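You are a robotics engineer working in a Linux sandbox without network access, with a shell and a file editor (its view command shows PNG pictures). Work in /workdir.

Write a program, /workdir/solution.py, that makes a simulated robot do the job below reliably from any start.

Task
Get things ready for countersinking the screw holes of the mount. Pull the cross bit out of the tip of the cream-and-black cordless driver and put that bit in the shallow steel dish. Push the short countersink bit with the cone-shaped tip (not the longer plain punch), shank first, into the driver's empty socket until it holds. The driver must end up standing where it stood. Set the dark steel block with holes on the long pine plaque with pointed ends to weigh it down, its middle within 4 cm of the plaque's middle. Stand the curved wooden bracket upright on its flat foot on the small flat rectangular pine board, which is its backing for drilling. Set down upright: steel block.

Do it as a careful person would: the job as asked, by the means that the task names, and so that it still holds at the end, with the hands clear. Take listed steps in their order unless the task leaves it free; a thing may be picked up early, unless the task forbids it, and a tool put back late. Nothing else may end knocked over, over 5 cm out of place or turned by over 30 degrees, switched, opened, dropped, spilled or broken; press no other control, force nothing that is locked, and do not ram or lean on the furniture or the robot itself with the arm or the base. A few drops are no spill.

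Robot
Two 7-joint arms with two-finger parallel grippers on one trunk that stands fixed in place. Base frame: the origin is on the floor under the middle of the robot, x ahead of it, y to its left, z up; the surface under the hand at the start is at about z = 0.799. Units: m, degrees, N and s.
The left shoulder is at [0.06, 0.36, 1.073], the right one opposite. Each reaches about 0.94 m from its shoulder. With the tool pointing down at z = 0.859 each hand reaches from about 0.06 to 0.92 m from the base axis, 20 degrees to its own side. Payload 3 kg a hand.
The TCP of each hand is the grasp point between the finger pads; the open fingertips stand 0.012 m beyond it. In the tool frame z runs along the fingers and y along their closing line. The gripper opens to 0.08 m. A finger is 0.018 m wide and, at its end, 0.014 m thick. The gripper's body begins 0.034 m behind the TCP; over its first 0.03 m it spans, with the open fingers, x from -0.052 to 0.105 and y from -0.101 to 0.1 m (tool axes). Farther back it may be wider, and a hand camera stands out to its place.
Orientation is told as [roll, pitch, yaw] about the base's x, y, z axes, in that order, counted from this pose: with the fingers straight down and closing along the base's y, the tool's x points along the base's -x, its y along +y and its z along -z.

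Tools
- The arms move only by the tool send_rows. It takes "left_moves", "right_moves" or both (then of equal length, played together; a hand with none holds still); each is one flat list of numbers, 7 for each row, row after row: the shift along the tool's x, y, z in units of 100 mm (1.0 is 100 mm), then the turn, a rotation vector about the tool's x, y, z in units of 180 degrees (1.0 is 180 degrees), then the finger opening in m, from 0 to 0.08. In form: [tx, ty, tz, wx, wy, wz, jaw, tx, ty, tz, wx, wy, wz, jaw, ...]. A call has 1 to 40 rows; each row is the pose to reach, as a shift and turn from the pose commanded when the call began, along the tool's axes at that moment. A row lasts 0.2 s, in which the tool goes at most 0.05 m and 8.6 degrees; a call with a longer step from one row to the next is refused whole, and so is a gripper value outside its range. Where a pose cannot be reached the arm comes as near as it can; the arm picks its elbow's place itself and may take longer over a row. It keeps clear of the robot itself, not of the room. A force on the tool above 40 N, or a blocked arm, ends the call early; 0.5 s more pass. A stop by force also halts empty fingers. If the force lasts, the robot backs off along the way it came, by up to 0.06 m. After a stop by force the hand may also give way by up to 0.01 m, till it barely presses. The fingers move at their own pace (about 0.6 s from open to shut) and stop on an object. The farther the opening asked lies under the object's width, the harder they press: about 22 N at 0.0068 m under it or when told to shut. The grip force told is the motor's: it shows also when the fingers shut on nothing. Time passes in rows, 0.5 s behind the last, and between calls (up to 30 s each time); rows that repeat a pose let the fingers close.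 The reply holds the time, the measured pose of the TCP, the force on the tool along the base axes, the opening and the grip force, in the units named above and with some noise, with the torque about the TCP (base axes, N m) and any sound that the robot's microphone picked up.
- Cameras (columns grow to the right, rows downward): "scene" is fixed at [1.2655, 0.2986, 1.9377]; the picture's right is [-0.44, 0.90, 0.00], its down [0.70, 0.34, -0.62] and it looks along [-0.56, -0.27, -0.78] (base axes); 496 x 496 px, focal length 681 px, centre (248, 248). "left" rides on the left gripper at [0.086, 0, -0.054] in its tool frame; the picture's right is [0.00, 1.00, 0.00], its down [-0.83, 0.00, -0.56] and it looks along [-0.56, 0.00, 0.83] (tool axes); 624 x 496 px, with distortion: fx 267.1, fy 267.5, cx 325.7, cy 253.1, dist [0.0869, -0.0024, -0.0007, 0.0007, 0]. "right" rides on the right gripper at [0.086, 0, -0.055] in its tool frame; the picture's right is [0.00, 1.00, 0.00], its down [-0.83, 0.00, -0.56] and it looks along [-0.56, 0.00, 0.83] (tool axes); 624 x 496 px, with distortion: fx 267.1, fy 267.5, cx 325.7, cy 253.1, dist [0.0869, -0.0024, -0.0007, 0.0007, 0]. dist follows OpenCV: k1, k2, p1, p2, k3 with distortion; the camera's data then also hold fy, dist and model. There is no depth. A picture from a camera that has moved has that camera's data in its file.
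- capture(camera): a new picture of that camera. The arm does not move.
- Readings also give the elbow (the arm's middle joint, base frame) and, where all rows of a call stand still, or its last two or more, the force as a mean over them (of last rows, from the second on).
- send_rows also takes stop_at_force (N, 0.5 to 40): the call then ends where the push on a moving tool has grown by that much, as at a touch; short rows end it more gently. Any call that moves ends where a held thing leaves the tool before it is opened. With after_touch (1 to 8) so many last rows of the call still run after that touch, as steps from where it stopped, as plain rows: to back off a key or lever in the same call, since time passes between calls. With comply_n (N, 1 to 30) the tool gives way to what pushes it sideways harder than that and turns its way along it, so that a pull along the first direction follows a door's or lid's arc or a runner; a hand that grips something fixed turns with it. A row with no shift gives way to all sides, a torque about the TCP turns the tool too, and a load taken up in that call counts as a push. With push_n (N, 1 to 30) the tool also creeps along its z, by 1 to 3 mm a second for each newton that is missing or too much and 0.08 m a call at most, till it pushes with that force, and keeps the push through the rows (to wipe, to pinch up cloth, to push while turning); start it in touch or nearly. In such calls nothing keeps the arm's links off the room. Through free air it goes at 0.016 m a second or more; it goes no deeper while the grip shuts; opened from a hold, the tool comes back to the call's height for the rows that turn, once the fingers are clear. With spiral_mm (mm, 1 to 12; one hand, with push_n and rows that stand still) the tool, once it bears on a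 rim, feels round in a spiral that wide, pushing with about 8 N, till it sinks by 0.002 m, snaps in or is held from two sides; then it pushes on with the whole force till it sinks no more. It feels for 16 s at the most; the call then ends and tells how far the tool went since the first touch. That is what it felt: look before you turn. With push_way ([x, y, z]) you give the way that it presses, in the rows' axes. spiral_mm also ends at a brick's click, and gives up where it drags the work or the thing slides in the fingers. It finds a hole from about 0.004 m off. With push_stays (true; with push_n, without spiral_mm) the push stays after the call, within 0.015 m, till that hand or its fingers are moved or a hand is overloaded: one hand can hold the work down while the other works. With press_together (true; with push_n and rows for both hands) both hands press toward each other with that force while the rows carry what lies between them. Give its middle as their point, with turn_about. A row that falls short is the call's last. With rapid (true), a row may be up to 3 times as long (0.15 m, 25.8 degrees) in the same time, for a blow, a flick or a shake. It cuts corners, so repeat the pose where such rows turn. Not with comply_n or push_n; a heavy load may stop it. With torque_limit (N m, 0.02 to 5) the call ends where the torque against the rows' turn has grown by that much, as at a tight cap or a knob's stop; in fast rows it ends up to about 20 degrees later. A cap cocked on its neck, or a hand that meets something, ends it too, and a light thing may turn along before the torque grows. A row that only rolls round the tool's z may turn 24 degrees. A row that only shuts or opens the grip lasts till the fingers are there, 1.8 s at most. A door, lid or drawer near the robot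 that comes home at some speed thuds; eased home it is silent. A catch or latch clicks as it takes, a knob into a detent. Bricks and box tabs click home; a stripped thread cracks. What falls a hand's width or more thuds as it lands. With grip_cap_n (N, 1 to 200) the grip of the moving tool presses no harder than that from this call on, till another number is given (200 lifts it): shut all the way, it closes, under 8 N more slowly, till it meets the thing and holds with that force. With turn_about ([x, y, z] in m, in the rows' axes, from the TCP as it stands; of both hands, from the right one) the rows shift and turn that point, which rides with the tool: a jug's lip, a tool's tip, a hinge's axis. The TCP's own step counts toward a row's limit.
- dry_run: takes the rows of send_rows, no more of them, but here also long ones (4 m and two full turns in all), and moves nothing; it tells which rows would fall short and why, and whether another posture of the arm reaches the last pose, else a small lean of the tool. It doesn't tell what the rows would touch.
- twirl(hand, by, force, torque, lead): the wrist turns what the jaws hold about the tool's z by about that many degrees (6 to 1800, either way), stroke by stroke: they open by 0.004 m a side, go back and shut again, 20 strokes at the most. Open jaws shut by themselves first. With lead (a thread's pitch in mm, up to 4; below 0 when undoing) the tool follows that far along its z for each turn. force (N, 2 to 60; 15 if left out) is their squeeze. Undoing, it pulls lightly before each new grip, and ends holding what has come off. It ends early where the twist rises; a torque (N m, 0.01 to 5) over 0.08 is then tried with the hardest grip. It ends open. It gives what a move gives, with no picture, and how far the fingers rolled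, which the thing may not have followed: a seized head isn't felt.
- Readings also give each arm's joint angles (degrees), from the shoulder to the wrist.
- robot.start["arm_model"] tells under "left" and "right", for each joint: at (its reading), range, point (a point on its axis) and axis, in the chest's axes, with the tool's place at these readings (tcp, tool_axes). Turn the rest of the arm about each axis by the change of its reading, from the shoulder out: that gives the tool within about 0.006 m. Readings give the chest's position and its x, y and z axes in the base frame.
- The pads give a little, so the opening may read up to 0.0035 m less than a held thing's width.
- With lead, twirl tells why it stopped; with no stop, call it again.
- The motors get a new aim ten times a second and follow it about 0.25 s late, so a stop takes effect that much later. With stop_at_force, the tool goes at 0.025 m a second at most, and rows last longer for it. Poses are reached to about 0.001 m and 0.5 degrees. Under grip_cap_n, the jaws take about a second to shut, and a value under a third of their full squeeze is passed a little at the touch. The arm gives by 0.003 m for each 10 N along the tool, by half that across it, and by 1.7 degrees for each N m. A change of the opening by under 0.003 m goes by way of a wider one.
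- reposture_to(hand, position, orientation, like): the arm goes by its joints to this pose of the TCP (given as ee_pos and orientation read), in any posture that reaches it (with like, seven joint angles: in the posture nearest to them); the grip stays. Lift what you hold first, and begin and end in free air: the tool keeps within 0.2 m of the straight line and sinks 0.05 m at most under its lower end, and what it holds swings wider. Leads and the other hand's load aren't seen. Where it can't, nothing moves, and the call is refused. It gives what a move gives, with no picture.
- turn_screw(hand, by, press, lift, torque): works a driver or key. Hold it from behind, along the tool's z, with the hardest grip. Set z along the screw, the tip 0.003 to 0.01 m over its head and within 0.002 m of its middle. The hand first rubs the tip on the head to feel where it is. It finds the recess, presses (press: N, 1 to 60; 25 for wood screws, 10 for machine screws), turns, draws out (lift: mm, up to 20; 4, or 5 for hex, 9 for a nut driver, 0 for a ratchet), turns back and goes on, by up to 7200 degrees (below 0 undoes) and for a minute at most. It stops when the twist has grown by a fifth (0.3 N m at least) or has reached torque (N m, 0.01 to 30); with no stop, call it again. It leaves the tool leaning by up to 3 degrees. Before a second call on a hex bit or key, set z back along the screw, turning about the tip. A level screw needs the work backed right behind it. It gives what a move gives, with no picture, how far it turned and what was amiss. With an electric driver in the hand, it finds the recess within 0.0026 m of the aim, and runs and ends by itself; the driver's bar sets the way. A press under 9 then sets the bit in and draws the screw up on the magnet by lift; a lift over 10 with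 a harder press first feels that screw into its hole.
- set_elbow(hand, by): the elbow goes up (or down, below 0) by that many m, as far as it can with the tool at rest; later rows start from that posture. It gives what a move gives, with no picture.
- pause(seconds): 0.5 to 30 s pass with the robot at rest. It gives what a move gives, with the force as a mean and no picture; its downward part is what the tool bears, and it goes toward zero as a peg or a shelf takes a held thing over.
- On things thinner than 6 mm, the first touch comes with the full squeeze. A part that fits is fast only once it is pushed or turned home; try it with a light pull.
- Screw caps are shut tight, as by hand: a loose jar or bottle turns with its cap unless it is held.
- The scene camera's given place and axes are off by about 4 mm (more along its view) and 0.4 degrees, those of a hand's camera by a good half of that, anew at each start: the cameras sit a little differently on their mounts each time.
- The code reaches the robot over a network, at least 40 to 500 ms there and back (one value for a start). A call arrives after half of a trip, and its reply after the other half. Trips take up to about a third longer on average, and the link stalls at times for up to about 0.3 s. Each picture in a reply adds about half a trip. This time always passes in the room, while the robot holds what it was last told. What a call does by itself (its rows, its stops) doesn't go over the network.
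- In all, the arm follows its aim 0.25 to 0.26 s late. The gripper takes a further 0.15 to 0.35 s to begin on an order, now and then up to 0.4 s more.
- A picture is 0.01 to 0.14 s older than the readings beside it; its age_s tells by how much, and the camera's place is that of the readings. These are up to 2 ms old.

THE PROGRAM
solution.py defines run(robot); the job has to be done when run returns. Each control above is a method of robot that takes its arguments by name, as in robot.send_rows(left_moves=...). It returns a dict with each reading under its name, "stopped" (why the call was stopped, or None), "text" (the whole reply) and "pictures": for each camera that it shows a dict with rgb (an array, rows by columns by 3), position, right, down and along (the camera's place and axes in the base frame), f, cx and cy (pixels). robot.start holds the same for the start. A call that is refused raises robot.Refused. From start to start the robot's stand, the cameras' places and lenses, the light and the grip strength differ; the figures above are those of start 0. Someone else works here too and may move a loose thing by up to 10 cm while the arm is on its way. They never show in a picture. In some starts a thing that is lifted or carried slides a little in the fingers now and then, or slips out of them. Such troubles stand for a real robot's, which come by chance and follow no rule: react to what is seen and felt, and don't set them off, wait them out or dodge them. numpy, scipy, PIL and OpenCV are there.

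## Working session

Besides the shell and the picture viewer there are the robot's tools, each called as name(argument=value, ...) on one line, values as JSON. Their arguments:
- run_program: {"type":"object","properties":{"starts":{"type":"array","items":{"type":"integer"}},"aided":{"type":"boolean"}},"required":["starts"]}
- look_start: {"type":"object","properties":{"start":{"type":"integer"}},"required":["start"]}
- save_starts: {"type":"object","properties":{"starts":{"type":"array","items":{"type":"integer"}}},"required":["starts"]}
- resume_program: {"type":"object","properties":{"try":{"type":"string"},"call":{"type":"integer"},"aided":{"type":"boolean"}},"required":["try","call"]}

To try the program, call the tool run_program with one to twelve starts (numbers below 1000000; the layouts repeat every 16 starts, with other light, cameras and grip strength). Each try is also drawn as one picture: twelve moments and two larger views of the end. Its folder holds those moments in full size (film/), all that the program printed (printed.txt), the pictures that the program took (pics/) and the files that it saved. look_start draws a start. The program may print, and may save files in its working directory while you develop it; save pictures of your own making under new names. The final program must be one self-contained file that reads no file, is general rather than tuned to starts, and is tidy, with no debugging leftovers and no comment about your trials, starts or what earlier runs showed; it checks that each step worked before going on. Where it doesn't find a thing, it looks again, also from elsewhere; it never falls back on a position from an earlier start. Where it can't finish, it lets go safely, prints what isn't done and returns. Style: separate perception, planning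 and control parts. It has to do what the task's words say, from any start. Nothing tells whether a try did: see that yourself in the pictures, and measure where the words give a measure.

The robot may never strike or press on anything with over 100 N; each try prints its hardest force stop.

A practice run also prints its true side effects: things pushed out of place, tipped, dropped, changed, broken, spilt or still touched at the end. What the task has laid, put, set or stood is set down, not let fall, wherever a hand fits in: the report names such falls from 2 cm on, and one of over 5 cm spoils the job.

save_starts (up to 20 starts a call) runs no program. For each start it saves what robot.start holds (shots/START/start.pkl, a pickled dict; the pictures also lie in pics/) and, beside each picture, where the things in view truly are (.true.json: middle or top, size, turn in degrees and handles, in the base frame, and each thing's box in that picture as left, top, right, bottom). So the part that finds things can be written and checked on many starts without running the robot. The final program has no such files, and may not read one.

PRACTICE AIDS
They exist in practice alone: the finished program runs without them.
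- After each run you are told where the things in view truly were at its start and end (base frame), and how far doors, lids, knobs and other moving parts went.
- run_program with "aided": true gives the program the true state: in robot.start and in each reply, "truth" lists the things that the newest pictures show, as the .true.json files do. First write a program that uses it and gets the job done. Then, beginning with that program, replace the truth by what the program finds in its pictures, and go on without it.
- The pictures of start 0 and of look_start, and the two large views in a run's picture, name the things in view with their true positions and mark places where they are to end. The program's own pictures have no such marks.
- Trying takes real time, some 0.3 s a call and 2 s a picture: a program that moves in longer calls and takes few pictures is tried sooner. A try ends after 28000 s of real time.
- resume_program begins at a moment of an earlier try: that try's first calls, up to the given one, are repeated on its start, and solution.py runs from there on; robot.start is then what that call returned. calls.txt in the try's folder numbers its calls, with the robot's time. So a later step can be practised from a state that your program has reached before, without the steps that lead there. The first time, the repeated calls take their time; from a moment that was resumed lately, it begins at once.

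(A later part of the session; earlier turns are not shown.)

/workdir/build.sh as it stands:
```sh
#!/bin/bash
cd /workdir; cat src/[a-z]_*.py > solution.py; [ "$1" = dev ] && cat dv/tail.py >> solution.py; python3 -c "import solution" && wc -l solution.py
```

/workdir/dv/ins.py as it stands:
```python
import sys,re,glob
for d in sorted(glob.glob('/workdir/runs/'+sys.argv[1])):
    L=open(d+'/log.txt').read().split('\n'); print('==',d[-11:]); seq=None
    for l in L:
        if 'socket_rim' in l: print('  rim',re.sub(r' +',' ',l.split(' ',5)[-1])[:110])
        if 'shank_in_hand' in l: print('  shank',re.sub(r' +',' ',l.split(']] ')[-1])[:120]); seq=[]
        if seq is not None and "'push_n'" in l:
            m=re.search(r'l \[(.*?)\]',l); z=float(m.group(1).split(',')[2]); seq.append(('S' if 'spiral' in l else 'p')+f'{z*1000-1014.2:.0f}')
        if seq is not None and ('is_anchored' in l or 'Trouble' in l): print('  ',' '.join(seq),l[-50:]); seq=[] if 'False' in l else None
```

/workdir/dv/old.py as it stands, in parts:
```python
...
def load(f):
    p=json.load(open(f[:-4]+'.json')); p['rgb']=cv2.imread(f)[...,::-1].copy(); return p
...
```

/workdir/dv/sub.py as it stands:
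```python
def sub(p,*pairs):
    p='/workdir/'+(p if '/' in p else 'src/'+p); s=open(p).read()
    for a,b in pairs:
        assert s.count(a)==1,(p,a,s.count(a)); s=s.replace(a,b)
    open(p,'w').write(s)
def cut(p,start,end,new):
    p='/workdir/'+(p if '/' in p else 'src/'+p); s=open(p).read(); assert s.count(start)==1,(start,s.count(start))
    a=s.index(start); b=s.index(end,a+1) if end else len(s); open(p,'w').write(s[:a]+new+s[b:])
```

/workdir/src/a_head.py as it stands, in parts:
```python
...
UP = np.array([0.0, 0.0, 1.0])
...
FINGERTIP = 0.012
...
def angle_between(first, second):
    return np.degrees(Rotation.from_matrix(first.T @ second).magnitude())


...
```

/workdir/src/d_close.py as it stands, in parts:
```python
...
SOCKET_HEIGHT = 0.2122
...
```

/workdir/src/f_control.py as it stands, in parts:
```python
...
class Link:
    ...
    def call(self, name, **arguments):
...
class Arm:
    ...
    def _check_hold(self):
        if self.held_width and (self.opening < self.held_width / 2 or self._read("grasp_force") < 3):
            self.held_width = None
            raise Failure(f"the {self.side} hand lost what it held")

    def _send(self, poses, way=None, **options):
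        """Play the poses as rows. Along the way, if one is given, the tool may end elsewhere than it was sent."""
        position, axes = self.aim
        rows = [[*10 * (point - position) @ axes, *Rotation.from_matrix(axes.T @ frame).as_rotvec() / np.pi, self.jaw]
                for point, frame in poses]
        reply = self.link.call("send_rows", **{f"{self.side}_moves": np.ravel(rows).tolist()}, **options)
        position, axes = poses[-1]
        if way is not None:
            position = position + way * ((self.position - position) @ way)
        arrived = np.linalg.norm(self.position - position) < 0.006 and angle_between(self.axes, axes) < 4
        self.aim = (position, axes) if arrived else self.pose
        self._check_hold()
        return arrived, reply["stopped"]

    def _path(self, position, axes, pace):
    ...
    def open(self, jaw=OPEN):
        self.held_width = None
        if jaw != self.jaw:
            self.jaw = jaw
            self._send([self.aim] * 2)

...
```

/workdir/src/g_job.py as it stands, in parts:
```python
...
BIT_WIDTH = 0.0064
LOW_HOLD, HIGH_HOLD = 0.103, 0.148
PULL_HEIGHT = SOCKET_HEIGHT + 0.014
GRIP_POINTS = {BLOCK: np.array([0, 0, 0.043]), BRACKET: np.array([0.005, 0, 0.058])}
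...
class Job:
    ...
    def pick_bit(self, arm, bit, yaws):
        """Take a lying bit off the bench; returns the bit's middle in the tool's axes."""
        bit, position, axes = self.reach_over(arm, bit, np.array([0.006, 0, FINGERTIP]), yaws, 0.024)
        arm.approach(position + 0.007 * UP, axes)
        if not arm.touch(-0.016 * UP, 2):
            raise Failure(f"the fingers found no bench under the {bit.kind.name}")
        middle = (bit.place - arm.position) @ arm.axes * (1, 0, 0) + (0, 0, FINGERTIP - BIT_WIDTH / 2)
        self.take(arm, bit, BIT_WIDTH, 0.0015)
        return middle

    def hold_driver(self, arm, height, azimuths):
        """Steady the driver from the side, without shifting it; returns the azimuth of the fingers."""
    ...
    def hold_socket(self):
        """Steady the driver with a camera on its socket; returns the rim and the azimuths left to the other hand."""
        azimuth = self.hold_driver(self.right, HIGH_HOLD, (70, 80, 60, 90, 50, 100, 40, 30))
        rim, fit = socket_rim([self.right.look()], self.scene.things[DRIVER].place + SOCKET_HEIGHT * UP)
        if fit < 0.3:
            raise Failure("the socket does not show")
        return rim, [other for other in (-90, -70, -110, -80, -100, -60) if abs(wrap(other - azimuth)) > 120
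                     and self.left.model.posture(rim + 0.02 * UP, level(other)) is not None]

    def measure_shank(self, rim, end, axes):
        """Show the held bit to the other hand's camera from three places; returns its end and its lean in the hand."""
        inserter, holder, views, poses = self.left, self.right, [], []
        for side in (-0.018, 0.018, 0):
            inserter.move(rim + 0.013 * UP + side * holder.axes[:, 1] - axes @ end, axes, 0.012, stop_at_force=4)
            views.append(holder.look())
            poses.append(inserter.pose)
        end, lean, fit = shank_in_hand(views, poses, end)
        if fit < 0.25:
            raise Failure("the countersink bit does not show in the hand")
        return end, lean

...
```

```bash
cd /workdir && cat > /tmp/e3.py <<'EOF'
exec(open('/workdir/dv/sub.py').read())
sub('f_control.py',('''        reply = self.link.call("send_rows", **{f"{self.side}_moves": np.ravel(rows).tolist()}, **options)
''','''        stopped = self.link.call("send_rows", **{f"{self.side}_moves": np.ravel(rows).tolist()}, **options)["stopped"]
'''),('''        arrived = np.linalg.norm(self.position - position) < 0.006 and angle_between(self.axes, axes) < 4
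        self.aim = (position, axes) if arrived else self.pose
        self._check_hold()
        return arrived, reply["stopped"]
''','''        if not self._is_at(position, axes):
            self.link.call("pause", seconds=0.5)
        arrived = self._is_at(position, axes)
        self.aim = (position, axes) if arrived else self.pose
        self._check_hold()
        return arrived, stopped

    def _is_at(self, position, axes):
        return np.linalg.norm(self.position - position) < 0.006 and angle_between(self.axes, axes) < 4
'''))
sub('g_job.py',("LOW_HOLD, HIGH_HOLD = 0.103, 0.148\n","LOW_HOLD = 0.103\nCAMERA_HEIGHT = SOCKET_HEIGHT + 0.023\n"),
('''        azimuth = self.hold_driver(self.right, HIGH_HOLD, (70, 80, 60, 90, 50, 100, 40, 30))
''','''        height = np.clip(CAMERA_HEIGHT - self.right.mount[0], 0.143, 0.155)
        azimuth = self.hold_driver(self.right, height, (70, 80, 60, 90, 50, 100, 40, 30))
'''),("rim + 0.013 * UP + side","rim + 0.01 * UP + side"),("np.array([0.006, 0, FINGERTIP])","np.array([0.008, 0, FINGERTIP])"))
EOF
python3 /tmp/e3.py; ./build.sh dev; grep -A7 "> put_down" runs/021_start303/log.txt | cut -c1-170 | head -40; ls runs/021_start303; cat runs/021_start303/printed.txt | head
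```

```text
1456 solution.py
[60 128.7] > put_down  right [ 0.6127 -0.3297  0.814 ] R
      61 send r [0.6116, -0.3296, 0.9346] [0.0, 0.0, -0.3] F[1.0, -0.1, -0.2] o=0.0059 q[-22, 12, 26, 126, -8, 43, 9]   
      62 send r [0.6133, -0.3313, 0.8346] [0.0, 0.0, -0.2] F[-0.2, 0.1, -0.1] o=0.0059 q[-20, 25, 22, 126, -18, 32, 15]   
      63 send r [0.6123, -0.33, 0.8154] [0.0, 0.0, -0.2] F[0.1, 0.1, -0.9] o=0.0059 q[-19, 28, 20, 126, -19, 30, 17] {'stop_at_force': 2.5} stopped in row 12 (right hand)
      64 send r [0.6124, -0.33, 0.8154] [0.0, 0.0, -0.3] F[-0.1, -0.2, -0.4] o=0.022 q[-19, 28, 20, 126, -19, 30, 17]   
      65 send r [0.6125, -0.3305, 0.8647] [0.0, 0.0, -0.2] F[-0.5, 0.5, -0.5] o=0.022 q[-21, 21, 24, 126, -14, 35, 13]   
[65 137.0] > locate  steel dish right
      66 send r [0.6124, -0.3302, 0.9036] [0.0, 0.0, -0.3] F[-0.1, -0.1, -1.2] o=0.022 q[-22, 16, 25, 126, -11, 40, 11]   
--
[201 331.7] > put_down  left [0.5369 0.0506 0.864 ] R
      202 send l [0.5368, 0.0513, 0.8884] [-0.1, -0.1, -54.9] F[-0.4, 0.1, -4.3] o=0.0254 q[6, 20, 27, 123, -14, 39, -12]   
      203 send l [0.5371, 0.0516, 0.8826] [-0.1, -0.1, -54.9] F[-0.3, -0.2, -4.4] o=0.0254 q[7, 21, 26, 123, -15, 38, -12]   
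      204 send l [0.5369, 0.0508, 0.8652] [-0.1, -0.2, -54.9] F[0.2, -0.6, -3.1] o=0.0254 q[8, 23, 25, 123, -16, 36, -11] {'stop_at_force': 2.5} stopped in row 12 (left h
      205 send l [0.5369, 0.0508, 0.8653] [-0.1, -0.2, -55.0] F[-0.1, -0.5, 0.1] o=0.0414 q[8, 23, 25, 123, -16, 36, -11]   
      206 send l [0.5375, 0.0509, 0.9151] [-0.1, -0.2, -54.9] F[0.0, 0.1, 0.7] o=0.0414 q[6, 18, 28, 123, -12, 42, -14]   
[206 339.6] > set_on  steel block pine plaque 0.025
[206 339.6] > locate  pine plaque left
--
[259 410.4] > put_down  left [0.3995 0.1549 0.879 ] R
      260 send l [0.4003, 0.1558, 0.9029] [0.0, -0.1, 89.8] F[-0.6, -0.4, -0.5] o=0.0186 q[9, -8, 23, 156, 6, 31, 117]   
      261 send l [0.4003, 0.1552, 0.898] [0.0, -0.1, 89.9] F[0.6, 0.8, 0.2] o=0.0186 q[9, -7, 23, 156, 6, 30, 117]   
      262 send l [0.3995, 0.1553, 0.8801] [0.0, 0.0, 89.9] F[-0.6, -0.1, 0.8] o=0.0186 q[8, -4, 24, 157, 4, 27, 118] {'stop_at_force': 2.5} stopped in row 12 (left hand):
      263 send l [0.3995, 0.1553, 0.8801] [0.0, 0.0, 89.9] F[-0.4, -0.4, 0.0] o=0.0347 q[8, -4, 24, 157, 4, 27, 118]   
      264 send l [0.3992, 0.1548, 0.9306] [0.0, 0.0, 89.9] F[-0.3, 0.3, -0.1] o=0.0347 q[10, -13, 23, 156, 8, 36, 115]   
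[264 418.5] > set_on  wooden bracket pine board 0.017
[264 418.5] > locate  pine board left
calls.txt
film
film.png
log.txt
pics
printed.txt
rec.pkl
solution.py
1x The job is done.
```

run_program(starts=[1001,1102,1203,1304,1405,1506,1607,1708])

```text
start 1001: the program ran to its end; ended at 511 s after 286 calls; force stops 0; side effects: none; picture: runs/022_start1001/film.png
truly, at the start (base frame, m): driver socket middle [0.7, -0.17, 1.0], turned to 0.0 degrees (shut 0.0, open 360.0); steel dish top [0.67, -0.33, 0.801], turned -90.0 degrees; countersink bit middle [0.722, 0.058, 0.805], turned 101.0 degrees; steel setup block middle [0.652, 0.218, 0.827], turned -55.0 degrees; pine plaque middle [0.588, 0.049, 0.811], turned -90.0 degrees; wooden bracket middle [0.733, 0.217, 0.838], turned 11.0 degrees; pine blank middle [0.45, 0.15, 0.812], turned -90.0 degrees; cross bit middle [0.7, -0.17, 1.021], turned -90.0 degrees; driver forward button middle [0.7, -0.193, 0.954], slid to -0.0 (shut 0.0, open 0.003); driver reverse button middle [0.7, -0.193, 0.934], slid to -0.0 (shut 0.0, open 0.003); cordless driver middle [0.7, -0.17, 0.894], turned -90.0 degrees; blue screwdriver middle [0.464, -0.282, 0.815], turned 26.0 degrees; centre punch middle [0.508, -0.072, 0.806], turned 42.0 degrees; steel dish middle [0.67, -0.33, 0.807], turned -90.0 degrees; cutting mat middle [0.616, 0.057, 0.8], turned -90.0 degrees
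truly, at the end (base frame, m): driver socket middle [0.701, -0.17, 1.0], turned to 2.1 degrees (shut 0.0, open 360.0); steel dish top [0.67, -0.332, 0.801], turned -90.0 degrees; countersink bit middle [0.701, -0.17, 1.02], turned 92.0 degrees; steel setup block middle [0.587, 0.053, 0.846], turned -56.0 degrees; pine plaque middle [0.588, 0.049, 0.811], turned -90.0 degrees; wooden bracket middle [0.45, 0.151, 0.857], turned 90.0 degrees; pine blank middle [0.45, 0.15, 0.812], turned -90.0 degrees; wax sponge middle [0.47, -0.59, 0.813]; ruler middle [0.415, 0.61, 0.8], turned -88.0 degrees; sanding block middle [0.6, -0.48, 0.814], turned -20.0 degrees; blue screwdriver middle [0.464, -0.282, 0.815], turned 26.0 degrees
truly, parts that move: driver socket turns from 0 (shut) to 360 (open) degrees: 0 at the start, -0.6 to 2.1 on the way, 2.1 at the end; driver forward button slides from 0 (shut) to 3 (open) mm: -0 at the start, -0 to -0 on the way, -0 at the end; driver reverse button slides from 0 (shut) to 3 (open) mm: -0 at the start, -0 to -0 on the way, -0 at the end; screw case catch turns from 0 (shut) to 80 (open) degrees: -0 at the start, -0 to -0 on the way, -0 at the end; screw case lid turns from 0 (shut) to 115 (open) degrees: -0 at the start, -0 to -0 on the way, -0 at the end; lamp shade turns from -20 (shut) to 50 (open) degrees: 0 at the start, 0 to 0 on the way, 0 at the end
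1x The job is done.

start 1102: the program ran to its end; ended at 459 s after 284 calls; force stops 0; side effects: none; picture: runs/022_start1102/film.png
truly, at the start (base frame, m): driver socket middle [0.65, -0.17, 1.0], turned to 0.0 degrees (shut 0.0, open 360.0); steel dish top [0.62, -0.33, 0.801], turned -90.0 degrees; countersink bit middle [0.672, 0.058, 0.805], turned 101.0 degrees; steel setup block middle [0.602, 0.218, 0.827], turned -55.0 degrees; pine plaque middle [0.538, 0.049, 0.811], turned -90.0 degrees; wooden bracket middle [0.683, 0.217, 0.838], turned 11.0 degrees; pine blank middle [0.4, 0.15, 0.812], turned -90.0 degrees; cross bit middle [0.65, -0.17, 1.021], turned -90.0 degrees; driver forward button middle [0.65, -0.193, 0.954], slid to -0.0 (shut 0.0, open 0.003); driver reverse button middle [0.65, -0.193, 0.934], slid to -0.0 (shut 0.0, open 0.003); cordless driver middle [0.65, -0.17, 0.894], turned -90.0 degrees; blue screwdriver middle [0.414, -0.282, 0.815], turned 26.0 degrees; centre punch middle [0.458, -0.072, 0.806], turned 42.0 degrees
truly, at the end (base frame, m): driver socket middle [0.651, -0.171, 1.0], turned to 0.5 degrees (shut 0.0, open 360.0); steel dish top [0.62, -0.331, 0.801], turned -90.0 degrees; countersink bit middle [0.651, -0.171, 1.02], turned 91.0 degrees; steel setup block middle [0.539, 0.05, 0.846], turned -87.0 degrees; pine plaque middle [0.538, 0.049, 0.811], turned -90.0 degrees; wooden bracket middle [0.4, 0.15, 0.857], turned 90.0 degrees; pine blank middle [0.4, 0.15, 0.812], turned -90.0 degrees; lamp shade middle [0.564, 0.769, 1.238], turned to 0.0 degrees (shut -20.0, open 50.0); wax sponge middle [0.42, -0.59, 0.813]; sanding block middle [0.55, -0.48, 0.814], turned -20.0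 degrees; ruler middle [0.365, 0.61, 0.8], turned -88.0 degrees; blue screwdriver middle [0.414, -0.282, 0.815], turned 26.0 degrees; driver forward button middle [0.651, -0.194, 0.954], slid to -0.0 (shut 0.0, open 0.003); spring clamp middle [0.48, 0.67, 0.811], turned -60.0 degrees; driver reverse button middle [0.651, -0.194, 0.934], slid to -0.0 (shut 0.0, open 0.003)
truly, parts that move: driver socket turns from 0 (shut) to 360 (open) degrees: 0 at the start, -0.6 to 2.1 on the way, 0.5 at the end; driver forward button slides from 0 (shut) to 3 (open) mm: -0 at the start, -0 to -0 on the way, -0 at the end; driver reverse button slides from 0 (shut) to 3 (open) mm: -0 at the start, -0 to -0 on the way, -0 at the end; screw case catch turns from 0 (shut) to 80 (open) degrees: -0 at the start, -0 to -0 on the way, -0 at the end; screw case lid turns from 0 (shut) to 115 (open) degrees: -0 at the start, -0 to -0 on the way, -0 at the end; lamp shade turns from -20 (shut) to 50 (open) degrees: 0 at the start, 0 to 0 on the way, 0 at the end
1x The job is done.

start 1203: the program ran to its end; ended at 475 s after 289 calls; force stops 0; side effects: none; picture: runs/022_start1203/film.png
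truly, at the start (base frame, m): driver socket middle [0.7, -0.17, 1.0], turned to 0.0 degrees (shut 0.0, open 360.0); steel dish top [0.67, -0.33, 0.801], turned -90.0 degrees; countersink bit middle [0.722, 0.058, 0.805], turned 101.0 degrees; steel setup block middle [0.652, 0.218, 0.827], turned -55.0 degrees; pine plaque middle [0.588, 0.049, 0.811], turned -90.0 degrees; wooden bracket middle [0.733, 0.217, 0.838], turned 11.0 degrees; pine blank middle [0.45, 0.15, 0.812], turned -90.0 degrees; cross bit middle [0.7, -0.17, 1.021], turned -90.0 degrees; driver forward button middle [0.7, -0.193, 0.954], slid to -0.0 (shut 0.0, open 0.003); driver reverse button middle [0.7, -0.193, 0.934], slid to -0.0 (shut 0.0, open 0.003); cordless driver middle [0.7, -0.17, 0.894], turned -90.0 degrees; blue screwdriver middle [0.464, -0.282, 0.815], turned 26.0 degrees; centre punch middle [0.508, -0.072, 0.806], turned 42.0 degrees; steel dish middle [0.67, -0.33, 0.807], turned -90.0 degrees; cutting mat middle [0.616, 0.057, 0.8], turned -90.0 degrees; sanding block middle [0.6, -0.48, 0.814], turned -20.0 degrees
truly, at the end (base frame, m): driver socket middle [0.701, -0.17, 1.0], turned to -3.8 degrees (shut 0.0, open 360.0); steel dish top [0.67, -0.332, 0.801], turned -90.0 degrees; countersink bit middle [0.701, -0.17, 1.02], turned 112.0 degrees; steel setup block middle [0.589, 0.05, 0.846], turned -55.0 degrees; pine plaque middle [0.588, 0.049, 0.811], turned -90.0 degrees; wooden bracket middle [0.45, 0.15, 0.857], turned 90.0 degrees; pine blank middle [0.45, 0.15, 0.812], turned -90.0 degrees; lamp shade middle [0.614, 0.77, 1.238], turned to 0.0 degrees (shut -20.0, open 50.0); wax sponge middle [0.47, -0.59, 0.813]; ruler middle [0.415, 0.61, 0.8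], turned -88.0 degrees; sanding block middle [0.6, -0.48, 0.814], turned -20.0 degrees; blue screwdriver middle [0.464, -0.282, 0.815], turned 26.0 degrees; spring clamp middle [0.53, 0.67, 0.811], turned -60.0 degrees
truly, parts that move: driver socket turns from 0 (shut) to 360 (open) degrees: 0 at the start, -4.9 to 0 on the way, -3.8 at the end; driver forward button slides from 0 (shut) to 3 (open) mm: -0 at the start, -0 to -0 on the way, -0 at the end; driver reverse button slides from 0 (shut) to 3 (open) mm: -0 at the start, -0 to -0 on the way, -0 at the end; lamp shade turns from -20 (shut) to 50 (open) degrees: 0 at the start, 0 to 0 on the way, 0 at the end; screw case catch turns from 0 (shut) to 80 (open) degrees: -0 at the start, -0 to -0 on the way, -0 at the end; screw case lid turns from 0 (shut) to 115 (open) degrees: -0 at the start, -0 to -0 on the way, -0 at the end
1x The job is done.

start 1304: the program ran to its end; ended at 487 s after 283 calls; force stops 0; side effects: none; picture: runs/022_start1304/film.png
truly, at the start (base frame, m): driver socket middle [0.65, -0.17, 1.0], turned to 0.0 degrees (shut 0.0, open 360.0); steel dish top [0.62, -0.33, 0.801], turned -90.0 degrees; countersink bit middle [0.672, 0.058, 0.805], turned 101.0 degrees; steel setup block middle [0.602, 0.218, 0.827], turned -55.0 degrees; pine plaque middle [0.538, 0.049, 0.811], turned -90.0 degrees; wooden bracket middle [0.683, 0.217, 0.838], turned 11.0 degrees; pine blank middle [0.4, 0.15, 0.812], turned -90.0 degrees; cross bit middle [0.65, -0.17, 1.021], turned -90.0 degrees; driver forward button middle [0.65, -0.193, 0.954], slid to -0.0 (shut 0.0, open 0.003); driver reverse button middle [0.65, -0.193, 0.934], slid to -0.0 (shut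 0.0, open 0.003); cordless driver middle [0.65, -0.17, 0.894], turned -90.0 degrees; steel dish middle [0.62, -0.33, 0.807], turned -90.0 degrees; cutting mat middle [0.566, 0.057, 0.8], turned -90.0 degrees; blue screwdriver middle [0.414, -0.282, 0.815], turned 26.0 degrees; sanding block middle [0.55, -0.48, 0.814], turned -20.0 degrees; paste wax tin lid middle [0.69, -0.51, 0.83], turned -90.0 degrees
truly, at the end (base frame, m): driver socket middle [0.651, -0.17, 1.0], turned to 10.5 degrees (shut 0.0, open 360.0); steel dish top [0.62, -0.332, 0.801], turned -90.0 degrees; countersink bit middle [0.651, -0.17, 1.02], turned 109.0 degrees; steel setup block middle [0.539, 0.051, 0.846], turned -55.0 degrees; pine plaque middle [0.538, 0.049, 0.811], turned -90.0 degrees; wooden bracket middle [0.399, 0.151, 0.857], turned 90.0 degrees; pine blank middle [0.4, 0.15, 0.812], turned -90.0 degrees; wax sponge middle [0.42, -0.59, 0.813]; sanding block middle [0.55, -0.48, 0.814], turned -20.0 degrees; blue screwdriver middle [0.414, -0.282, 0.815], turned 26.0 degrees; driver forward button middle [0.651, -0.193, 0.954], slid to -0.0 (shut 0.0, open 0.003); driver reverse button middle [0.651, -0.193, 0.934], slid to -0.0 (shut 0.0, open 0.003)
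truly, parts that move: driver socket turns from 0 (shut) to 360 (open) degrees: 0 at the start, -0.4 to 10.5 on the way, 10.5 at the end; driver forward button slides from 0 (shut) to 3 (open) mm: -0 at the start, -0 to -0 on the way, -0 at the end; driver reverse button slides from 0 (shut) to 3 (open) mm: -0 at the start, -0 to -0 on the way, -0 at the end; hilt button slides from 0 (shut) to 2 (open) mm: -0 at the start, -0 to -0 on the way, -0 at the end; screw case catch turns from 0 (shut) to 80 (open) degrees: -0 at the start, -0 to -0 on the way, -0 at the end; screw case lid turns from 0 (shut) to 115 (open) degrees: -0 at the start, -0 to -0 on the way, -0 at the end; lamp shade turns from -20 (shut) to 50 (open) degrees: 0 at the start, 0 to 0 on the way, 0 at the end
1x The job is done.

start 1405: the program ran to its end; ended at 506 s after 283 calls; force stops 0; side effects: none; picture: runs/022_start1405/film.png
truly, at the start (base frame, m): driver socket middle [0.65, -0.17, 1.0], turned to 0.0 degrees (shut 0.0, open 360.0); steel dish top [0.62, -0.33, 0.801], turned -90.0 degrees; countersink bit middle [0.672, 0.058, 0.805], turned 101.0 degrees; steel setup block middle [0.602, 0.218, 0.827], turned -55.0 degrees; pine plaque middle [0.538, 0.049, 0.811], turned -90.0 degrees; wooden bracket middle [0.683, 0.217, 0.838], turned 11.0 degrees; pine blank middle [0.4, 0.15, 0.812], turned -90.0 degrees; cross bit middle [0.65, -0.17, 1.021], turned -90.0 degrees; driver forward button middle [0.65, -0.193, 0.954], slid to -0.0 (shut 0.0, open 0.003); driver reverse button middle [0.65, -0.193, 0.934], slid to -0.0 (shut 0.0, open 0.003); cordless driver middle [0.65, -0.17, 0.894], turned -90.0 degrees; cutting mat middle [0.566, 0.057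, 0.8], turned -90.0 degrees; steel dish middle [0.62, -0.33, 0.807], turned -90.0 degrees
truly, at the end (base frame, m): driver socket middle [0.65, -0.17, 1.0], turned to 8.9 degrees (shut 0.0, open 360.0); steel dish top [0.62, -0.33, 0.801], turned -90.0 degrees; countersink bit middle [0.65, -0.17, 1.02], turned 107.0 degrees; steel setup block middle [0.537, 0.05, 0.846], turned -55.0 degrees; pine plaque middle [0.538, 0.049, 0.811], turned -90.0 degrees; wooden bracket middle [0.4, 0.151, 0.857], turned 90.0 degrees; pine blank middle [0.4, 0.15, 0.812], turned -90.0 degrees; wax sponge middle [0.42, -0.59, 0.813]; sanding block middle [0.55, -0.48, 0.814], turned -20.0 degrees; blue screwdriver middle [0.414, -0.282, 0.815], turned 26.0 degrees; driver forward button middle [0.65, -0.193, 0.954], slid to -0.0 (shut 0.0, open 0.003); driver reverse button middle [0.65, -0.193, 0.934], slid to -0.0 (shut 0.0, open 0.003)
truly, parts that move: driver socket turns from 0 (shut) to 360 (open) degrees: 0 at the start, -0.2 to 8.9 on the way, 8.9 at the end; driver forward button slides from 0 (shut) to 3 (open) mm: -0 at the start, -0 to -0 on the way, -0 at the end; driver reverse button slides from 0 (shut) to 3 (open) mm: -0 at the start, -0 to -0 on the way, -0 at the end; screw case catch turns from 0 (shut) to 80 (open) degrees: -0 at the start, -0 to -0 on the way, -0 at the end; screw case lid turns from 0 (shut) to 115 (open) degrees: -0 at the start, -0 to -0 on the way, -0 at the end; lamp shade turns from -20 (shut) to 50 (open) degrees: 0 at the start, 0 to 0 on the way, 0 at the end
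1x The job is done.

start 1506: the program ran to its end; ended at 422 s after 284 calls; force stops 0; side effects: none; picture: runs/022_start1506/film.png
truly, at the start (base frame, m): driver socket middle [0.65, -0.17, 1.0], turned to 0.0 degrees (shut 0.0, open 360.0); steel dish top [0.62, -0.33, 0.801], turned -90.0 degrees; countersink bit middle [0.672, 0.058, 0.805], turned 101.0 degrees; steel setup block middle [0.602, 0.218, 0.827], turned -55.0 degrees; pine plaque middle [0.538, 0.049, 0.811], turned -90.0 degrees; wooden bracket middle [0.683, 0.217, 0.838], turned 11.0 degrees; pine blank middle [0.4, 0.15, 0.812], turned -90.0 degrees; cross bit middle [0.65, -0.17, 1.021], turned -90.0 degrees; driver forward button middle [0.65, -0.193, 0.954], slid to -0.0 (shut 0.0, open 0.003); driver reverse button middle [0.65, -0.193, 0.934], slid to -0.0 (shut 0.0, open 0.003); cordless driver middle [0.65, -0.17, 0.894], turned -90.0 degrees
truly, at the end (base frame, m): driver socket middle [0.65, -0.17, 1.0], turned to 4.6 degrees (shut 0.0, open 360.0); steel dish top [0.62, -0.329, 0.801], turned -90.0 degrees; countersink bit middle [0.65, -0.17, 1.02], turned 103.0 degrees; steel setup block middle [0.539, 0.05, 0.846], turned -56.0 degrees; pine plaque middle [0.538, 0.049, 0.811], turned -90.0 degrees; wooden bracket middle [0.4, 0.15, 0.857], turned 90.0 degrees; pine blank middle [0.4, 0.15, 0.812], turned -90.0 degrees; wax sponge middle [0.42, -0.59, 0.813]; sanding block middle [0.55, -0.48, 0.814], turned -20.0 degrees; blue screwdriver middle [0.414, -0.282, 0.815], turned 26.0 degrees; driver forward button middle [0.65, -0.193, 0.954], slid to -0.0 (shut 0.0, open 0.003); driver reverse button middle [0.65, -0.193, 0.934], slid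 to -0.0 (shut 0.0, open 0.003)
truly, parts that move: driver socket turns from 0 (shut) to 360 (open) degrees: 0 at the start, 0 to 4.6 on the way, 4.6 at the end; driver forward button slides from 0 (shut) to 3 (open) mm: -0 at the start, -0 to -0 on the way, -0 at the end; driver reverse button slides from 0 (shut) to 3 (open) mm: -0 at the start, -0 to -0 on the way, -0 at the end; hilt button slides from 0 (shut) to 2 (open) mm: -0 at the start, -0 to -0 on the way, -0 at the end; screw case catch turns from 0 (shut) to 80 (open) degrees: -0 at the start, -0 to -0 on the way, -0 at the end; screw case lid turns from 0 (shut) to 115 (open) degrees: -0 at the start, -0 to -0 on the way, -0 at the end; lamp shade turns from -20 (shut) to 50 (open) degrees: 0 at the start, 0 to 0 on the way, 0 at the end
1x The job is done.

start 1607: the program ran to its end; ended at 507 s after 280 calls; force stops 0; side effects: none; picture: runs/022_start1607/film.png
truly, at the start (base frame, m): driver socket middle [0.65, -0.12, 1.0], turned to 0.0 degrees (shut 0.0, open 360.0); steel dish top [0.62, -0.28, 0.801], turned -90.0 degrees; countersink bit middle [0.672, 0.108, 0.805], turned 101.0 degrees; steel setup block middle [0.602, 0.268, 0.827], turned -55.0 degrees; pine plaque middle [0.538, 0.099, 0.811], turned -90.0 degrees; wooden bracket middle [0.683, 0.267, 0.838], turned 11.0 degrees; pine blank middle [0.4, 0.2, 0.812], turned -90.0 degrees; cross bit middle [0.65, -0.12, 1.021], turned -90.0 degrees; driver forward button middle [0.65, -0.143, 0.954], slid to -0.0 (shut 0.0, open 0.003); driver reverse button middle [0.65, -0.143, 0.934], slid to -0.0 (shut 0.0, open 0.003); cordless driver middle [0.65, -0.12, 0.894], turned -90.0 degrees; steel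 dish middle [0.62, -0.28, 0.807], turned -90.0 degrees; blue screwdriver middle [0.414, -0.232, 0.815], turned 26.0 degrees; sanding block middle [0.55, -0.43, 0.814], turned -20.0 degrees; paste wax tin lid middle [0.69, -0.46, 0.83], turned -90.0 degrees
truly, at the end (base frame, m): driver socket middle [0.65, -0.12, 1.0], turned to -0.1 degrees (shut 0.0, open 360.0); steel dish top [0.62, -0.282, 0.801], turned -90.0 degrees; countersink bit middle [0.65, -0.12, 1.02], turned 91.0 degrees; steel setup block middle [0.539, 0.1, 0.846], turned -55.0 degrees; pine plaque middle [0.538, 0.099, 0.811], turned -90.0 degrees; wooden bracket middle [0.399, 0.201, 0.857], turned 90.0 degrees; pine blank middle [0.4, 0.2, 0.812], turned -90.0 degrees; wax sponge middle [0.42, -0.54, 0.813]; sanding block middle [0.55, -0.43, 0.814], turned -20.0 degrees; ruler middle [0.365, 0.66, 0.8], turned -88.0 degrees
truly, parts that move: driver socket turns from 0 (shut) to 360 (open) degrees: 0 at the start, -1.1 to 0 on the way, -0.1 at the end; driver forward button slides from 0 (shut) to 3 (open) mm: -0 at the start, -0 to -0 on the way, -0 at the end; driver reverse button slides from 0 (shut) to 3 (open) mm: -0 at the start, -0 to -0 on the way, -0 at the end; hilt button slides from 0 (shut) to 2 (open) mm: -0 at the start, -0 to -0 on the way, -0 at the end; screw case catch turns from 0 (shut) to 80 (open) degrees: -0 at the start, -0 to -0 on the way, -0 at the end; screw case lid turns from 0 (shut) to 115 (open) degrees: -0 at the start, -0 to -0 on the way, -0 at the end; lamp shade turns from -20 (shut) to 50 (open) degrees: 0 at the start, 0 to 0 on the way, 0 at the end
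1x The job is done.

start 1708: the program ran to its end; ended at 730 s after 397 calls; force stops 0; side effects: none; picture: runs/022_start1708/film.png
truly, at the start (base frame, m): driver socket middle [0.65, -0.12, 1.0], turned to 0.0 degrees (shut 0.0, open 360.0); steel dish top [0.62, -0.28, 0.801], turned -90.0 degrees; countersink bit middle [0.672, 0.108, 0.805], turned 101.0 degrees; steel setup block middle [0.602, 0.268, 0.827], turned -55.0 degrees; pine plaque middle [0.538, 0.099, 0.811], turned -90.0 degrees; wooden bracket middle [0.683, 0.267, 0.838], turned 11.0 degrees; pine blank middle [0.4, 0.2, 0.812], turned -90.0 degrees; cross bit middle [0.65, -0.12, 1.021], turned -90.0 degrees; driver forward button middle [0.65, -0.143, 0.954], slid to -0.0 (shut 0.0, open 0.003); driver reverse button middle [0.65, -0.143, 0.934], slid to -0.0 (shut 0.0, open 0.003); cordless driver middle [0.65, -0.12, 0.894], turned -90.0 degrees; cutting mat middle [0.566, 0.107, 0.8], turned -90.0 degrees; blue screwdriver middle [0.414, -0.232, 0.815], turned 26.0 degrees
truly, at the end (base frame, m): driver socket middle [0.649, -0.12, 1.0], turned to -9.3 degrees (shut 0.0, open 360.0); steel dish top [0.62, -0.28, 0.801], turned -90.0 degrees; countersink bit middle [0.649, -0.12, 1.02], turned 60.0 degrees; steel setup block middle [0.536, 0.102, 0.846], turned -56.0 degrees; pine plaque middle [0.538, 0.099, 0.811], turned -90.0 degrees; wooden bracket middle [0.4, 0.202, 0.857], turned 90.0 degrees; pine blank middle [0.4, 0.2, 0.812], turned -90.0 degrees; wax sponge middle [0.42, -0.54, 0.813]; sanding block middle [0.55, -0.43, 0.814], turned -20.0 degrees
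truly, parts that move: driver socket turns from 0 (shut) to 360 (open) degrees: 0 at the start, -15.7 to 0.1 on the way, -9.3 at the end; driver forward button slides from 0 (shut) to 3 (open) mm: -0 at the start, -0 to -0 on the way, -0 at the end; driver reverse button slides from 0 (shut) to 3 (open) mm: -0 at the start, -0 to -0 on the way, -0 at the end; hilt button slides from 0 (shut) to 2 (open) mm: -0 at the start, -0 to -0 on the way, -0 at the end; screw case catch turns from 0 (shut) to 80 (open) degrees: -0 at the start, -0 to -0 on the way, -0 at the end; screw case lid turns from 0 (shut) to 115 (open) degrees: -0 at the start, -0 to -0 on the way, -0 at the end; lamp shade turns from -20 (shut) to 50 (open) degrees: 0 at the start, 0 to 0 on the way, 0 at the end
1x the countersink bit does not hold in the socket.; 1x The job is done.
```

```bash
cd /workdir && python3 dv/ins.py '022_*' | grep -v "^  rim" | cut -c1-200; awk '/> set_on  steel block/{n++} n==1' runs/022_start1102/log.txt | awk '/reach_over/{f=1} f' | sed -e 's/ q\[[^]]*\]//' | cut -c1-170 | head -32
```

```text
== 2_start1001
  shank [-0.0315 0. 0.0088] -> [[-0.0283 0. 0.0094], -2.75, 0.5067] (0.3s)
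   S11 p11 [148 271.2]   is_anchored left 3 -> True (9.3s)
== 2_start1102
  shank [-0.0324 0. 0.0088] -> [[-0.0288 0.0001 0.0095], -2, 0.484] (0.3s)
   S11 p11 [149 250.6]   is_anchored left 3 -> True (10.3s)
== 2_start1203
  shank [-0.0314 0. 0.0088] -> [[-0.0278 0.0003 0.0094], -0.25, 0.5588] (0.2s)
   S28 S10 p10 [153 277.4]   is_anchored left 3 -> True (7.6s)
== 2_start1304
  shank [-0.032 0. 0.0088] -> [[-0.0297 0.0003 0.0091], -0.5, 0.4853] (0.2s)
   S12 p12 [149 268.9]   is_anchored left 3 -> True (10.6s)
== 2_start1405
  shank [-0.0322 0. 0.0088] -> [[-0.0288 0.0009 0.009 ], -1.25, 0.5225] (0.2s)
   S11 p11 [149 283.4]   is_anchored left 3 -> True (9.3s)
== 2_start1506
  shank [-0.0326 0. 0.0088] -> [[-0.0289 0.0006 0.0094], -1, 0.617] (0.3s)
   S12 p12 [149 235.1]   is_anchored left 3 -> True (9.6s)
== 2_start1607
  shank [-0.0326 0. 0.0088] -> [[-0.0296 -0.0003 0.0098], -1, 0.542] (0.2s)
   S12 p12 [147 277.8]   is_anchored left 3 -> True (6.7s)
== 2_start1708
  shank [-0.0323 0. 0.0088] -> [[-0.0295 -0.0001 0.0094], -0.5, 0.5889] (0.3s)
   S30 S30 S11 p11 [160 333.5]   is_anchored left 3 -> False (15.3s)
   p18 [175 354.7]   is_anchored left 3 -> False (17.7s)
   p18 [190 376.4]   is_anchored left 3 -> False (18.6s)
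    : the countersink bit does not hold in the socket.
[188 314.4] > reach_over  left <steel block [0.6019 0.2174 0.802 ] 125 s=0.69> [0.    0.    0.043] [180, 0] 0.0514
      189 send l [0.627, 0.178, 0.9429] [0.0, 0.1, 0.1] F[0.1, -0.4, 0.7] o=0.0508   
      190 send l [0.5936, 0.2295, 0.9438] [-0.2, 0.0, 124.6] F[0.3, -0.4, -0.2] o=0.0508   
      191 send l [0.5918, 0.2297, 0.8977] [-0.1, -0.1, 124.5] F[-0.6, 0.2, 0.8] o=0.0508   
      192 pause L[0.592, 0.2299, 0.8982] [-0.08, 0.07, 0.32] R[0.4011, -0.4592, 1.1798] [-0.04, 0.13, -0.03] 
[193 323.7]   recognise  steel block [V193_left] [0.6019 0.2174 0.802 ] 0.06 -> <steel block [0.6022 0.2182 0.802 ] 125 s=0.54> (0.2s)
      194 send l [0.6028, 0.2187, 0.8782] [-0.2, -0.1, 125.2] F[0.3, 0.2, 0.0] o=0.0508   
      195 send l [0.6018, 0.2175, 0.8445] [-0.2, 0.0, 125.1] F[0.2, 0.3, -0.5] o=0.0508 {'stop_at_force': 4}  
      196 send l [0.6021, 0.218, 0.8447] [-0.1, 0.0, 125.1] F[1.0, 0.4, -0.5] o=0.0255   
      197 send l [0.6026, 0.2193, 0.8648] [-0.2, 0.0, 125.1] F[0.0, 0.1, -4.4] o=0.0255   
      198 send l [0.6024, 0.2184, 0.8893] [-0.1, 0.0, 125.1] F[0.0, 0.0, -5.5] o=0.0255   
      199 send l [0.5379, 0.0759, 0.8905] [0.1, -0.1, 93.1] F[-0.1, 0.8, -4.7] o=0.0255   
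      200 pause L[0.5381, 0.0762, 0.8906] [-0.11, 0.05, -4.29] R[0.4012, -0.4591, 1.1797] [0.16, 0.14, -0.07] 
[201 334.7]   has_stayed <pine plaque [0.5388 0.05   0.802 ] 93 s=0.77> V201_left -> True (0.1s)
[201 334.7] > put_down  left [0.5388 0.05   0.864 ] R
      202 send l [0.5386, 0.0505, 0.8898] [0.2, -0.1, 93.2] F[-0.8, -1.1, -5.0] o=0.0255   
      203 send l [0.5389, 0.0507, 0.8847] [0.2, 0.0, 93.3] F[0.1, 0.1, -5.0] o=0.0255   
      204 send l [0.5383, 0.0492, 0.8638] [0.2, 0.0, 93.2] F[-0.3, 0.9, -2.7] o=0.0255 {'stop_at_force': 2.5} stopped in row 13 (left hand): the force on the tool changed
      205 send l [0.5387, 0.0501, 0.8638] [0.2, 0.0, 93.2] F[0.1, -0.1, -0.8] o=0.0414   
      206 send l [0.5395, 0.0506, 0.9143] [0.1, 0.0, 93.2] F[0.2, 0.9, 0.7] o=0.0414   
```

```bash
cd /workdir && awk '/shank_in_hand/{f=1} /Trouble/{if(f){print; exit}} f' runs/022_start1708/log.txt | sed -e 's/ q\[[^]]*\]//' -e 's/  */ /g' -e "s/{'stop_at_force': /{/" | cut -c1-200 | head -90
```

```text
[139 259.0] shank_in_hand [V133_right, V136_right, V139_right] [[[ 0.6341 -0.1027 1.0569], R], [[ 0.668 -0.1154 1.0552], R], [[ 0.6519 -0.1101 1.0556], R]] [-0.0323 0. 0.0088] -> [[-0.0295 -0.0001 0.0
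 140 send l [0.6516, -0.1091, 1.0479] [-54.5, 89.8, 35.4] F[-0.2, 0.1, 0.1] o=0.0067 
 141 send l [0.6513, -0.1091, 1.0447] [-59.8, 89.8, 30.1] F[0.7, 0.6, 1.0] o=0.0067 {2} stopped in row 3 (left hand): the force on the tool changed by as much as was asked; the commanded pose now lies
 142 send l [0.6511, -0.1075, 1.0442] [-157.3, 89.2, -68.6] F[-1.5, -4.4, 7.3] o=0.0067 {'push_n': 10, 'spiral_mm': 3} ['the left tool went since the first touch: [-0.0004, 0.0016, -0.0004]']
 143 send l [0.6531, -0.1037, 1.048] [30.5, 90.0, 120.6] F[0.2, -0.2, 0.0] o=0.0067 {20} 
 144 send l [0.6493, -0.1059, 1.0483] [-5.5, 89.2, 105.4] F[0.2, 0.6, -0.3] o=0.0067 
 145 send l [0.6485, -0.1059, 1.0444] [-4.8, 89.2, 106.7] F[0.8, -0.4, 0.9] o=0.0067 {2} stopped in row 4 (left hand): the force on the tool changed by as much as was asked; the commanded pose now lie
 146 send l [0.6455, -0.1083, 1.0438] [-14.8, 89.6, 96.3] F[1.9, -1.2, 5.5] o=0.0067 {'push_n': 10, 'spiral_mm': 3} ['the left tool went since the first touch: [-0.0031, -0.0011, -0.0004]']
 147 send l [0.6461, -0.1072, 1.0496] [6.5, 89.2, 117.6] F[-0.5, 0.5, -0.4] o=0.0067 {20} 
 148 send l [0.6531, -0.1075, 1.0467] [19.4, 89.5, 89.7] F[0.1, -0.2, 1.1] o=0.0067 
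 149 send l [0.6535, -0.1089, 1.0439] [22.9, 89.5, 93.4] F[-0.7, 0.6, 1.0] o=0.0067 {2} stopped in row 4 (left hand): the force on the tool changed by as much as was asked; the commanded pose now lies
 150 send l [0.6527, -0.1119, 1.0256] [-129.4, 89.7, -58.8] F[0.5, 0.6, 1.8] o=0.0066 {'push_n': 10, 'spiral_mm': 3} stopped in row 5 (left hand): it sank and bears again, or is held from two sides; t
[150 319.1] > seat [ 0.6506 -0.1187 1.0142]
 151 send l [0.6528, -0.1119, 1.0255] [-130.2, 89.5, -59.7] F[-0.7, 1.1, 11.8] o=0.0066 {'push_n': 12} 
 152 pause L[0.6528, -0.1119, 1.0256] [-0.3, 1.96, 11.16] R[0.6497, -0.1212, 0.9511] [0.96, -0.42, 0.3] 
 153 send l [0.6528, -0.112, 1.0256] [-133.0, 89.5, -62.4] F[-0.1, 0.7, 2.2] o=0.0067 {20} 
 154 pause L[0.6528, -0.112, 1.0256] [0.27, 0.48, 3.02] R[0.6496, -0.1213, 0.9511] [-0.17, -0.24, 0.16] 
 155 send l [0.6536, -0.1118, 1.0261] [-139.5, 89.7, -68.9] F[-1.3, -0.5, -5.4] o=0.0066 {20} 
 156 pause L[0.6534, -0.1117, 1.0279] [-0.74, 0.47, 0.2] R[0.6498, -0.1212, 0.9511] [0.97, 0.06, 0.2] ['heard: pop']
 157 send l [0.6539, -0.1117, 1.0293] [-136.8, 89.7, -66.3] F[-1.6, 0.1, -0.2] o=0.0066 {20} 
 158 pause L[0.6538, -0.1117, 1.0294] [-0.99, -0.07, -0.16] R[0.6499, -0.1211, 0.9511] [1.22, 0.19, -0.12] 
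 159 send l [0.6536, -0.1115, 1.0307] [-127.5, 89.7, -56.9] F[-0.4, 0.1, -1.0] o=0.0066 {20} 
 160 pause L[0.6536, -0.1115, 1.0307] [-0.8, 0.37, -0.11] R[0.6498, -0.1211, 0.9511] [0.69, 0.15, 0.13] 
[160 333.5] is_anchored left 3 -> False (15.3s)
[160 333.5] > regrip [ 0.6506 -0.1187 1.0142] R
 161 send l [0.6535, -0.1115, 1.0307] [-129.2, 89.7, -58.6] F[-0.6, 0.4, 0.4] o=0.0303 
 162 send l [0.6542, -0.1099, 1.032] [-129.2, 89.7, -58.6] F[-0.1, -0.1, -0.8] o=0.0303 {4} 
 163 send l [0.654, -0.1099, 1.0324] [-129.0, 89.6, -58.5] F[-0.5, -0.1, 1.7] o=0.0062 ['heard: snap']
 164 send l [0.6537, -0.11, 1.0322] [-135.4, 89.3, -64.9] F[-2.2, 2.4, 16.0] o=0.0063 {'push_n': 16} 
 165 pause L[0.6537, -0.11, 1.0322] [-1.41, 2.25, 15.3] R[0.6498, -0.1213, 0.9511] [1.96, -0.93, 0.17] 
 166 send l [0.6538, -0.1094, 1.0324] [-144.6, 89.4, -74.1] F[-1.3, -0.5, 0.4] o=0.0063 {20} 
 167 pause L[0.6538, -0.1097, 1.0325] [-0.12, -0.88, 0.27] R[0.6497, -0.1211, 0.9511] [-0.06, 0.37, 0.1] 
 168 send l [0.6538, -0.1096, 1.0328] [-134.3, 89.6, -63.7] F[-0.1, -0.7, -5.2] o=0.0062 {20} 
 169 pause L[0.6536, -0.1097, 1.0346] [0.14, 0.07, -0.4] R[0.6497, -0.1211, 0.9511] [0.04, 0.47, 0.65] ['heard: pop']
 170 send l [0.6536, -0.1097, 1.0345] [-128.4, 89.7, -57.9] F[0.1, -0.3, 0.3] o=0.0062 {20} 
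 171 pause L[0.6536, -0.1097, 1.0345] [0.14, -0.18, -0.11] R[0.6498, -0.1211, 0.9511] [0.06, 0.46, -0.15] 
 172 send l [0.6538, -0.1099, 1.0355] [-127.6, 89.7, -57.1] F[0.3, 0.8, -0.6] o=0.0062 {20} 
 173 pause L[0.6538, -0.1099, 1.0354] [0.11, 0.34, -0.13] R[0.6497, -0.1211, 0.9511] [0.32, 0.33, -0.07] 
 174 send l [0.6538, -0.1099, 1.0365] [-129.2, 89.7, -58.7] F[0.8, -0.5, -0.4] o=0.0062 {20} 
 175 pause L[0.6538, -0.11, 1.0366] [0.06, 0.0, -0.12] R[0.6497, -0.1211, 0.9511] [0.18, 0.06, 0.03] 
[175 354.7] is_anchored left 3 -> False (17.7s)
[175 354.7] > regrip [ 0.6506 -0.1187 1.0142] R
 176 send l [0.6538, -0.11, 1.0366] [-128.7, 89.7, -58.1] F[0.4, 0.2, -0.4] o=0.0303 
 177 send l [0.6537, -0.1098, 1.0319] [-126.8, 89.6, -56.3] F[-0.4, -1.1, 0.0] o=0.0303 {4} 
 178 send l [0.6537, -0.1097, 1.0323] [-124.2, 89.6, -53.7] F[0.5, 0.3, 1.3] o=0.0064 ['heard: snap']
 179 send l [0.6535, -0.11, 1.0321] [-137.6, 89.2, -67.1] F[-0.8, 2.5, 19.6] o=0.0065 {'push_n': 20} 
 180 pause L[0.6535, -0.11, 1.0321] [-0.6, 2.38, 19.38] R[0.6496, -0.1213, 0.951] [1.54, -0.64, -0.13] 
 181 send l [0.6537, -0.1096, 1.0321] [-149.3, 89.2, -78.8] F[-0.4, -1.6, 5.4] o=0.0065 {20} 
 182 pause L[0.6537, -0.1097, 1.0321] [-0.76, -0.75, 4.32] R[0.6497, -0.1211, 0.951] [0.38, 0.52, 0.07] 
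 183 send l [0.6539, -0.1098, 1.0325] [-145.7, 89.6, -75.2] F[-0.3, -0.7, -4.7] o=0.0065 {20} 
 184 pause L[0.6542, -0.1099, 1.0343] [-0.34, 0.21, -0.79] R[0.6497, -0.1211, 0.9511] [0.37, 0.41, 0.4] ['heard: pop']
 185 send l [0.6542, -0.1099, 1.0342] [-128.5, 89.7, -58.0] F[0.3, 0.8, 0.1] o=0.0064 {20} 
 186 pause L[0.6542, -0.1099, 1.0342] [0.34, -0.07, -0.1] R[0.6497, -0.1211, 0.9511] [0.1, 0.45, 0.23] 
 187 send l [0.6531, -0.11, 1.0356] [-125.9, 89.7, -55.3] F[0.2, -0.3, -0.6] o=0.0064 {20} 
 188 pause L[0.653, -0.11, 1.0356] [0.49, 0.37, -0.02] R[0.6497, -0.1211, 0.9511] [-0.12, 0.23, 0.42] 
 189 send l [0.6533, -0.1102, 1.0372] [-129.3, 89.7, -58.7] F[0.4, 0.0, -1.0] o=0.0064 {20} 
 190 pause L[0.6533, -0.1102, 1.0376] [0.25, -0.02, -0.09] R[0.6497, -0.1211, 0.9511] [-0.16, 0.23, 0.41] 
[190 376.4] is_anchored left 3 -> False (18.6s)
[190 376.4] > regrip [ 0.6506 -0.1187 1.0142] R
 191 send l [0.6533, -0.1102, 1.0376] [-126.8, 89.6, -56.3] F[0.1, 0.2, 1.0] o=0.0303 
 192 send l [0.6539, -0.1099, 1.0329] [-127.0, 89.6, -56.4] F[-0.1, 0.1, -0.2] o=0.0303 {4} 
 193 send l [0.6538, -0.1098, 1.0333] [-124.1, 89.6, -53.5] F[0.6, 0.7, 0.7] o=0.0062 ['heard: snap']
Trouble while trying to push the countersink bit into the socket: the countersink bit does not hold in the socket.
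```

```bash
cd /workdir && for d in runs/02[012]_*; do echo -n "${d:5} "; awk '/> insert/{f=1} /clear_hands/{f=0} f' $d/log.txt | grep -E "heard|is_anchored" | sed -E -e "s/^ *([0-9]+) (send|pause).*(spiral_mm|push_n).*heard: ([a-z, ]+).*/\1:\3:\4/" -e "s/^ *([0-9]+) (send|pause).*heard: ([a-z, ]+).*/\1:\2:\3/" -e 's/.*is_anchored left 3 -> ([A-Za-z]+).*/[\1]/' | tr '\n' ' '; echo; done; sed -n '/^ *150 send/p' runs/022_start1708/log.txt | cut -c130-; python3 - <<'EOF'
import pickle
d=pickle.load(open('/workdir/shots/0/start.pkl','rb')); print(list(d))
EOF
```

```text
020_start16 169:spiral_mm:snap [True] 
020_start18 170:spiral_mm:snap [True] 
020_start19 242:spiral_mm:snap [True] 
020_start28 [False] 300:send:snap [True] 
020_start37 170:spiral_mm:snap [True] 
020_start42 171:push_n:snap [True] 
021_start101 142:spiral_mm:snap [True] 
021_start202 220:spiral_mm:snap 226:pause:pop [False] 233:send:snap [True] 
021_start303 142:spiral_mm:snap [True] 
021_start404 
021_start505 146:spiral_mm:snap [True] 
021_start606 [False] 165:send:snap [True] 
021_start707 234:spiral_mm:snap [True] 
021_start808 219:spiral_mm:snap [True] 
022_start1001 141:spiral_mm:snap [True] 
022_start1102 142:spiral_mm:snap [True] 
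022_start1203 146:spiral_mm:snap [True] 
022_start1304 142:spiral_mm:snap [True] 
022_start1405 142:spiral_mm:snap [True] 
022_start1506 142:spiral_mm:snap [True] 
022_start1607 142:spiral_mm:snap [True] 
022_start1708 150:spiral_mm:snap 156:pause:pop [False] 163:send:snap 169:pause:pop [False] 178:send:snap 184:pause:pop [False] 193:send:snap 
': 10, 'spiral_mm': 3} stopped in row 5 (left hand): it sank and bears again, or is held from two sides; the commanded pose is now the measured one ['the left tool went since the first touch: [-0.0004, -0.0029, -0.0182]', 'heard: snap']
['stopped', 'text', 'time_s', 'left_ee_pos', 'left_orientation', 'left_force', 'left_moment', 'left_opening', 'left_grasp_force', 'left_joint angles', 'left_elbow', 'right_ee_pos', 'right_orientation', 'right_force', 'right_moment', 'right_opening', 'right_grasp_force', 'right_joint angles', 'right_elbow', 'chest position', 'chest axes', 'pictures', 'arm_model']
```

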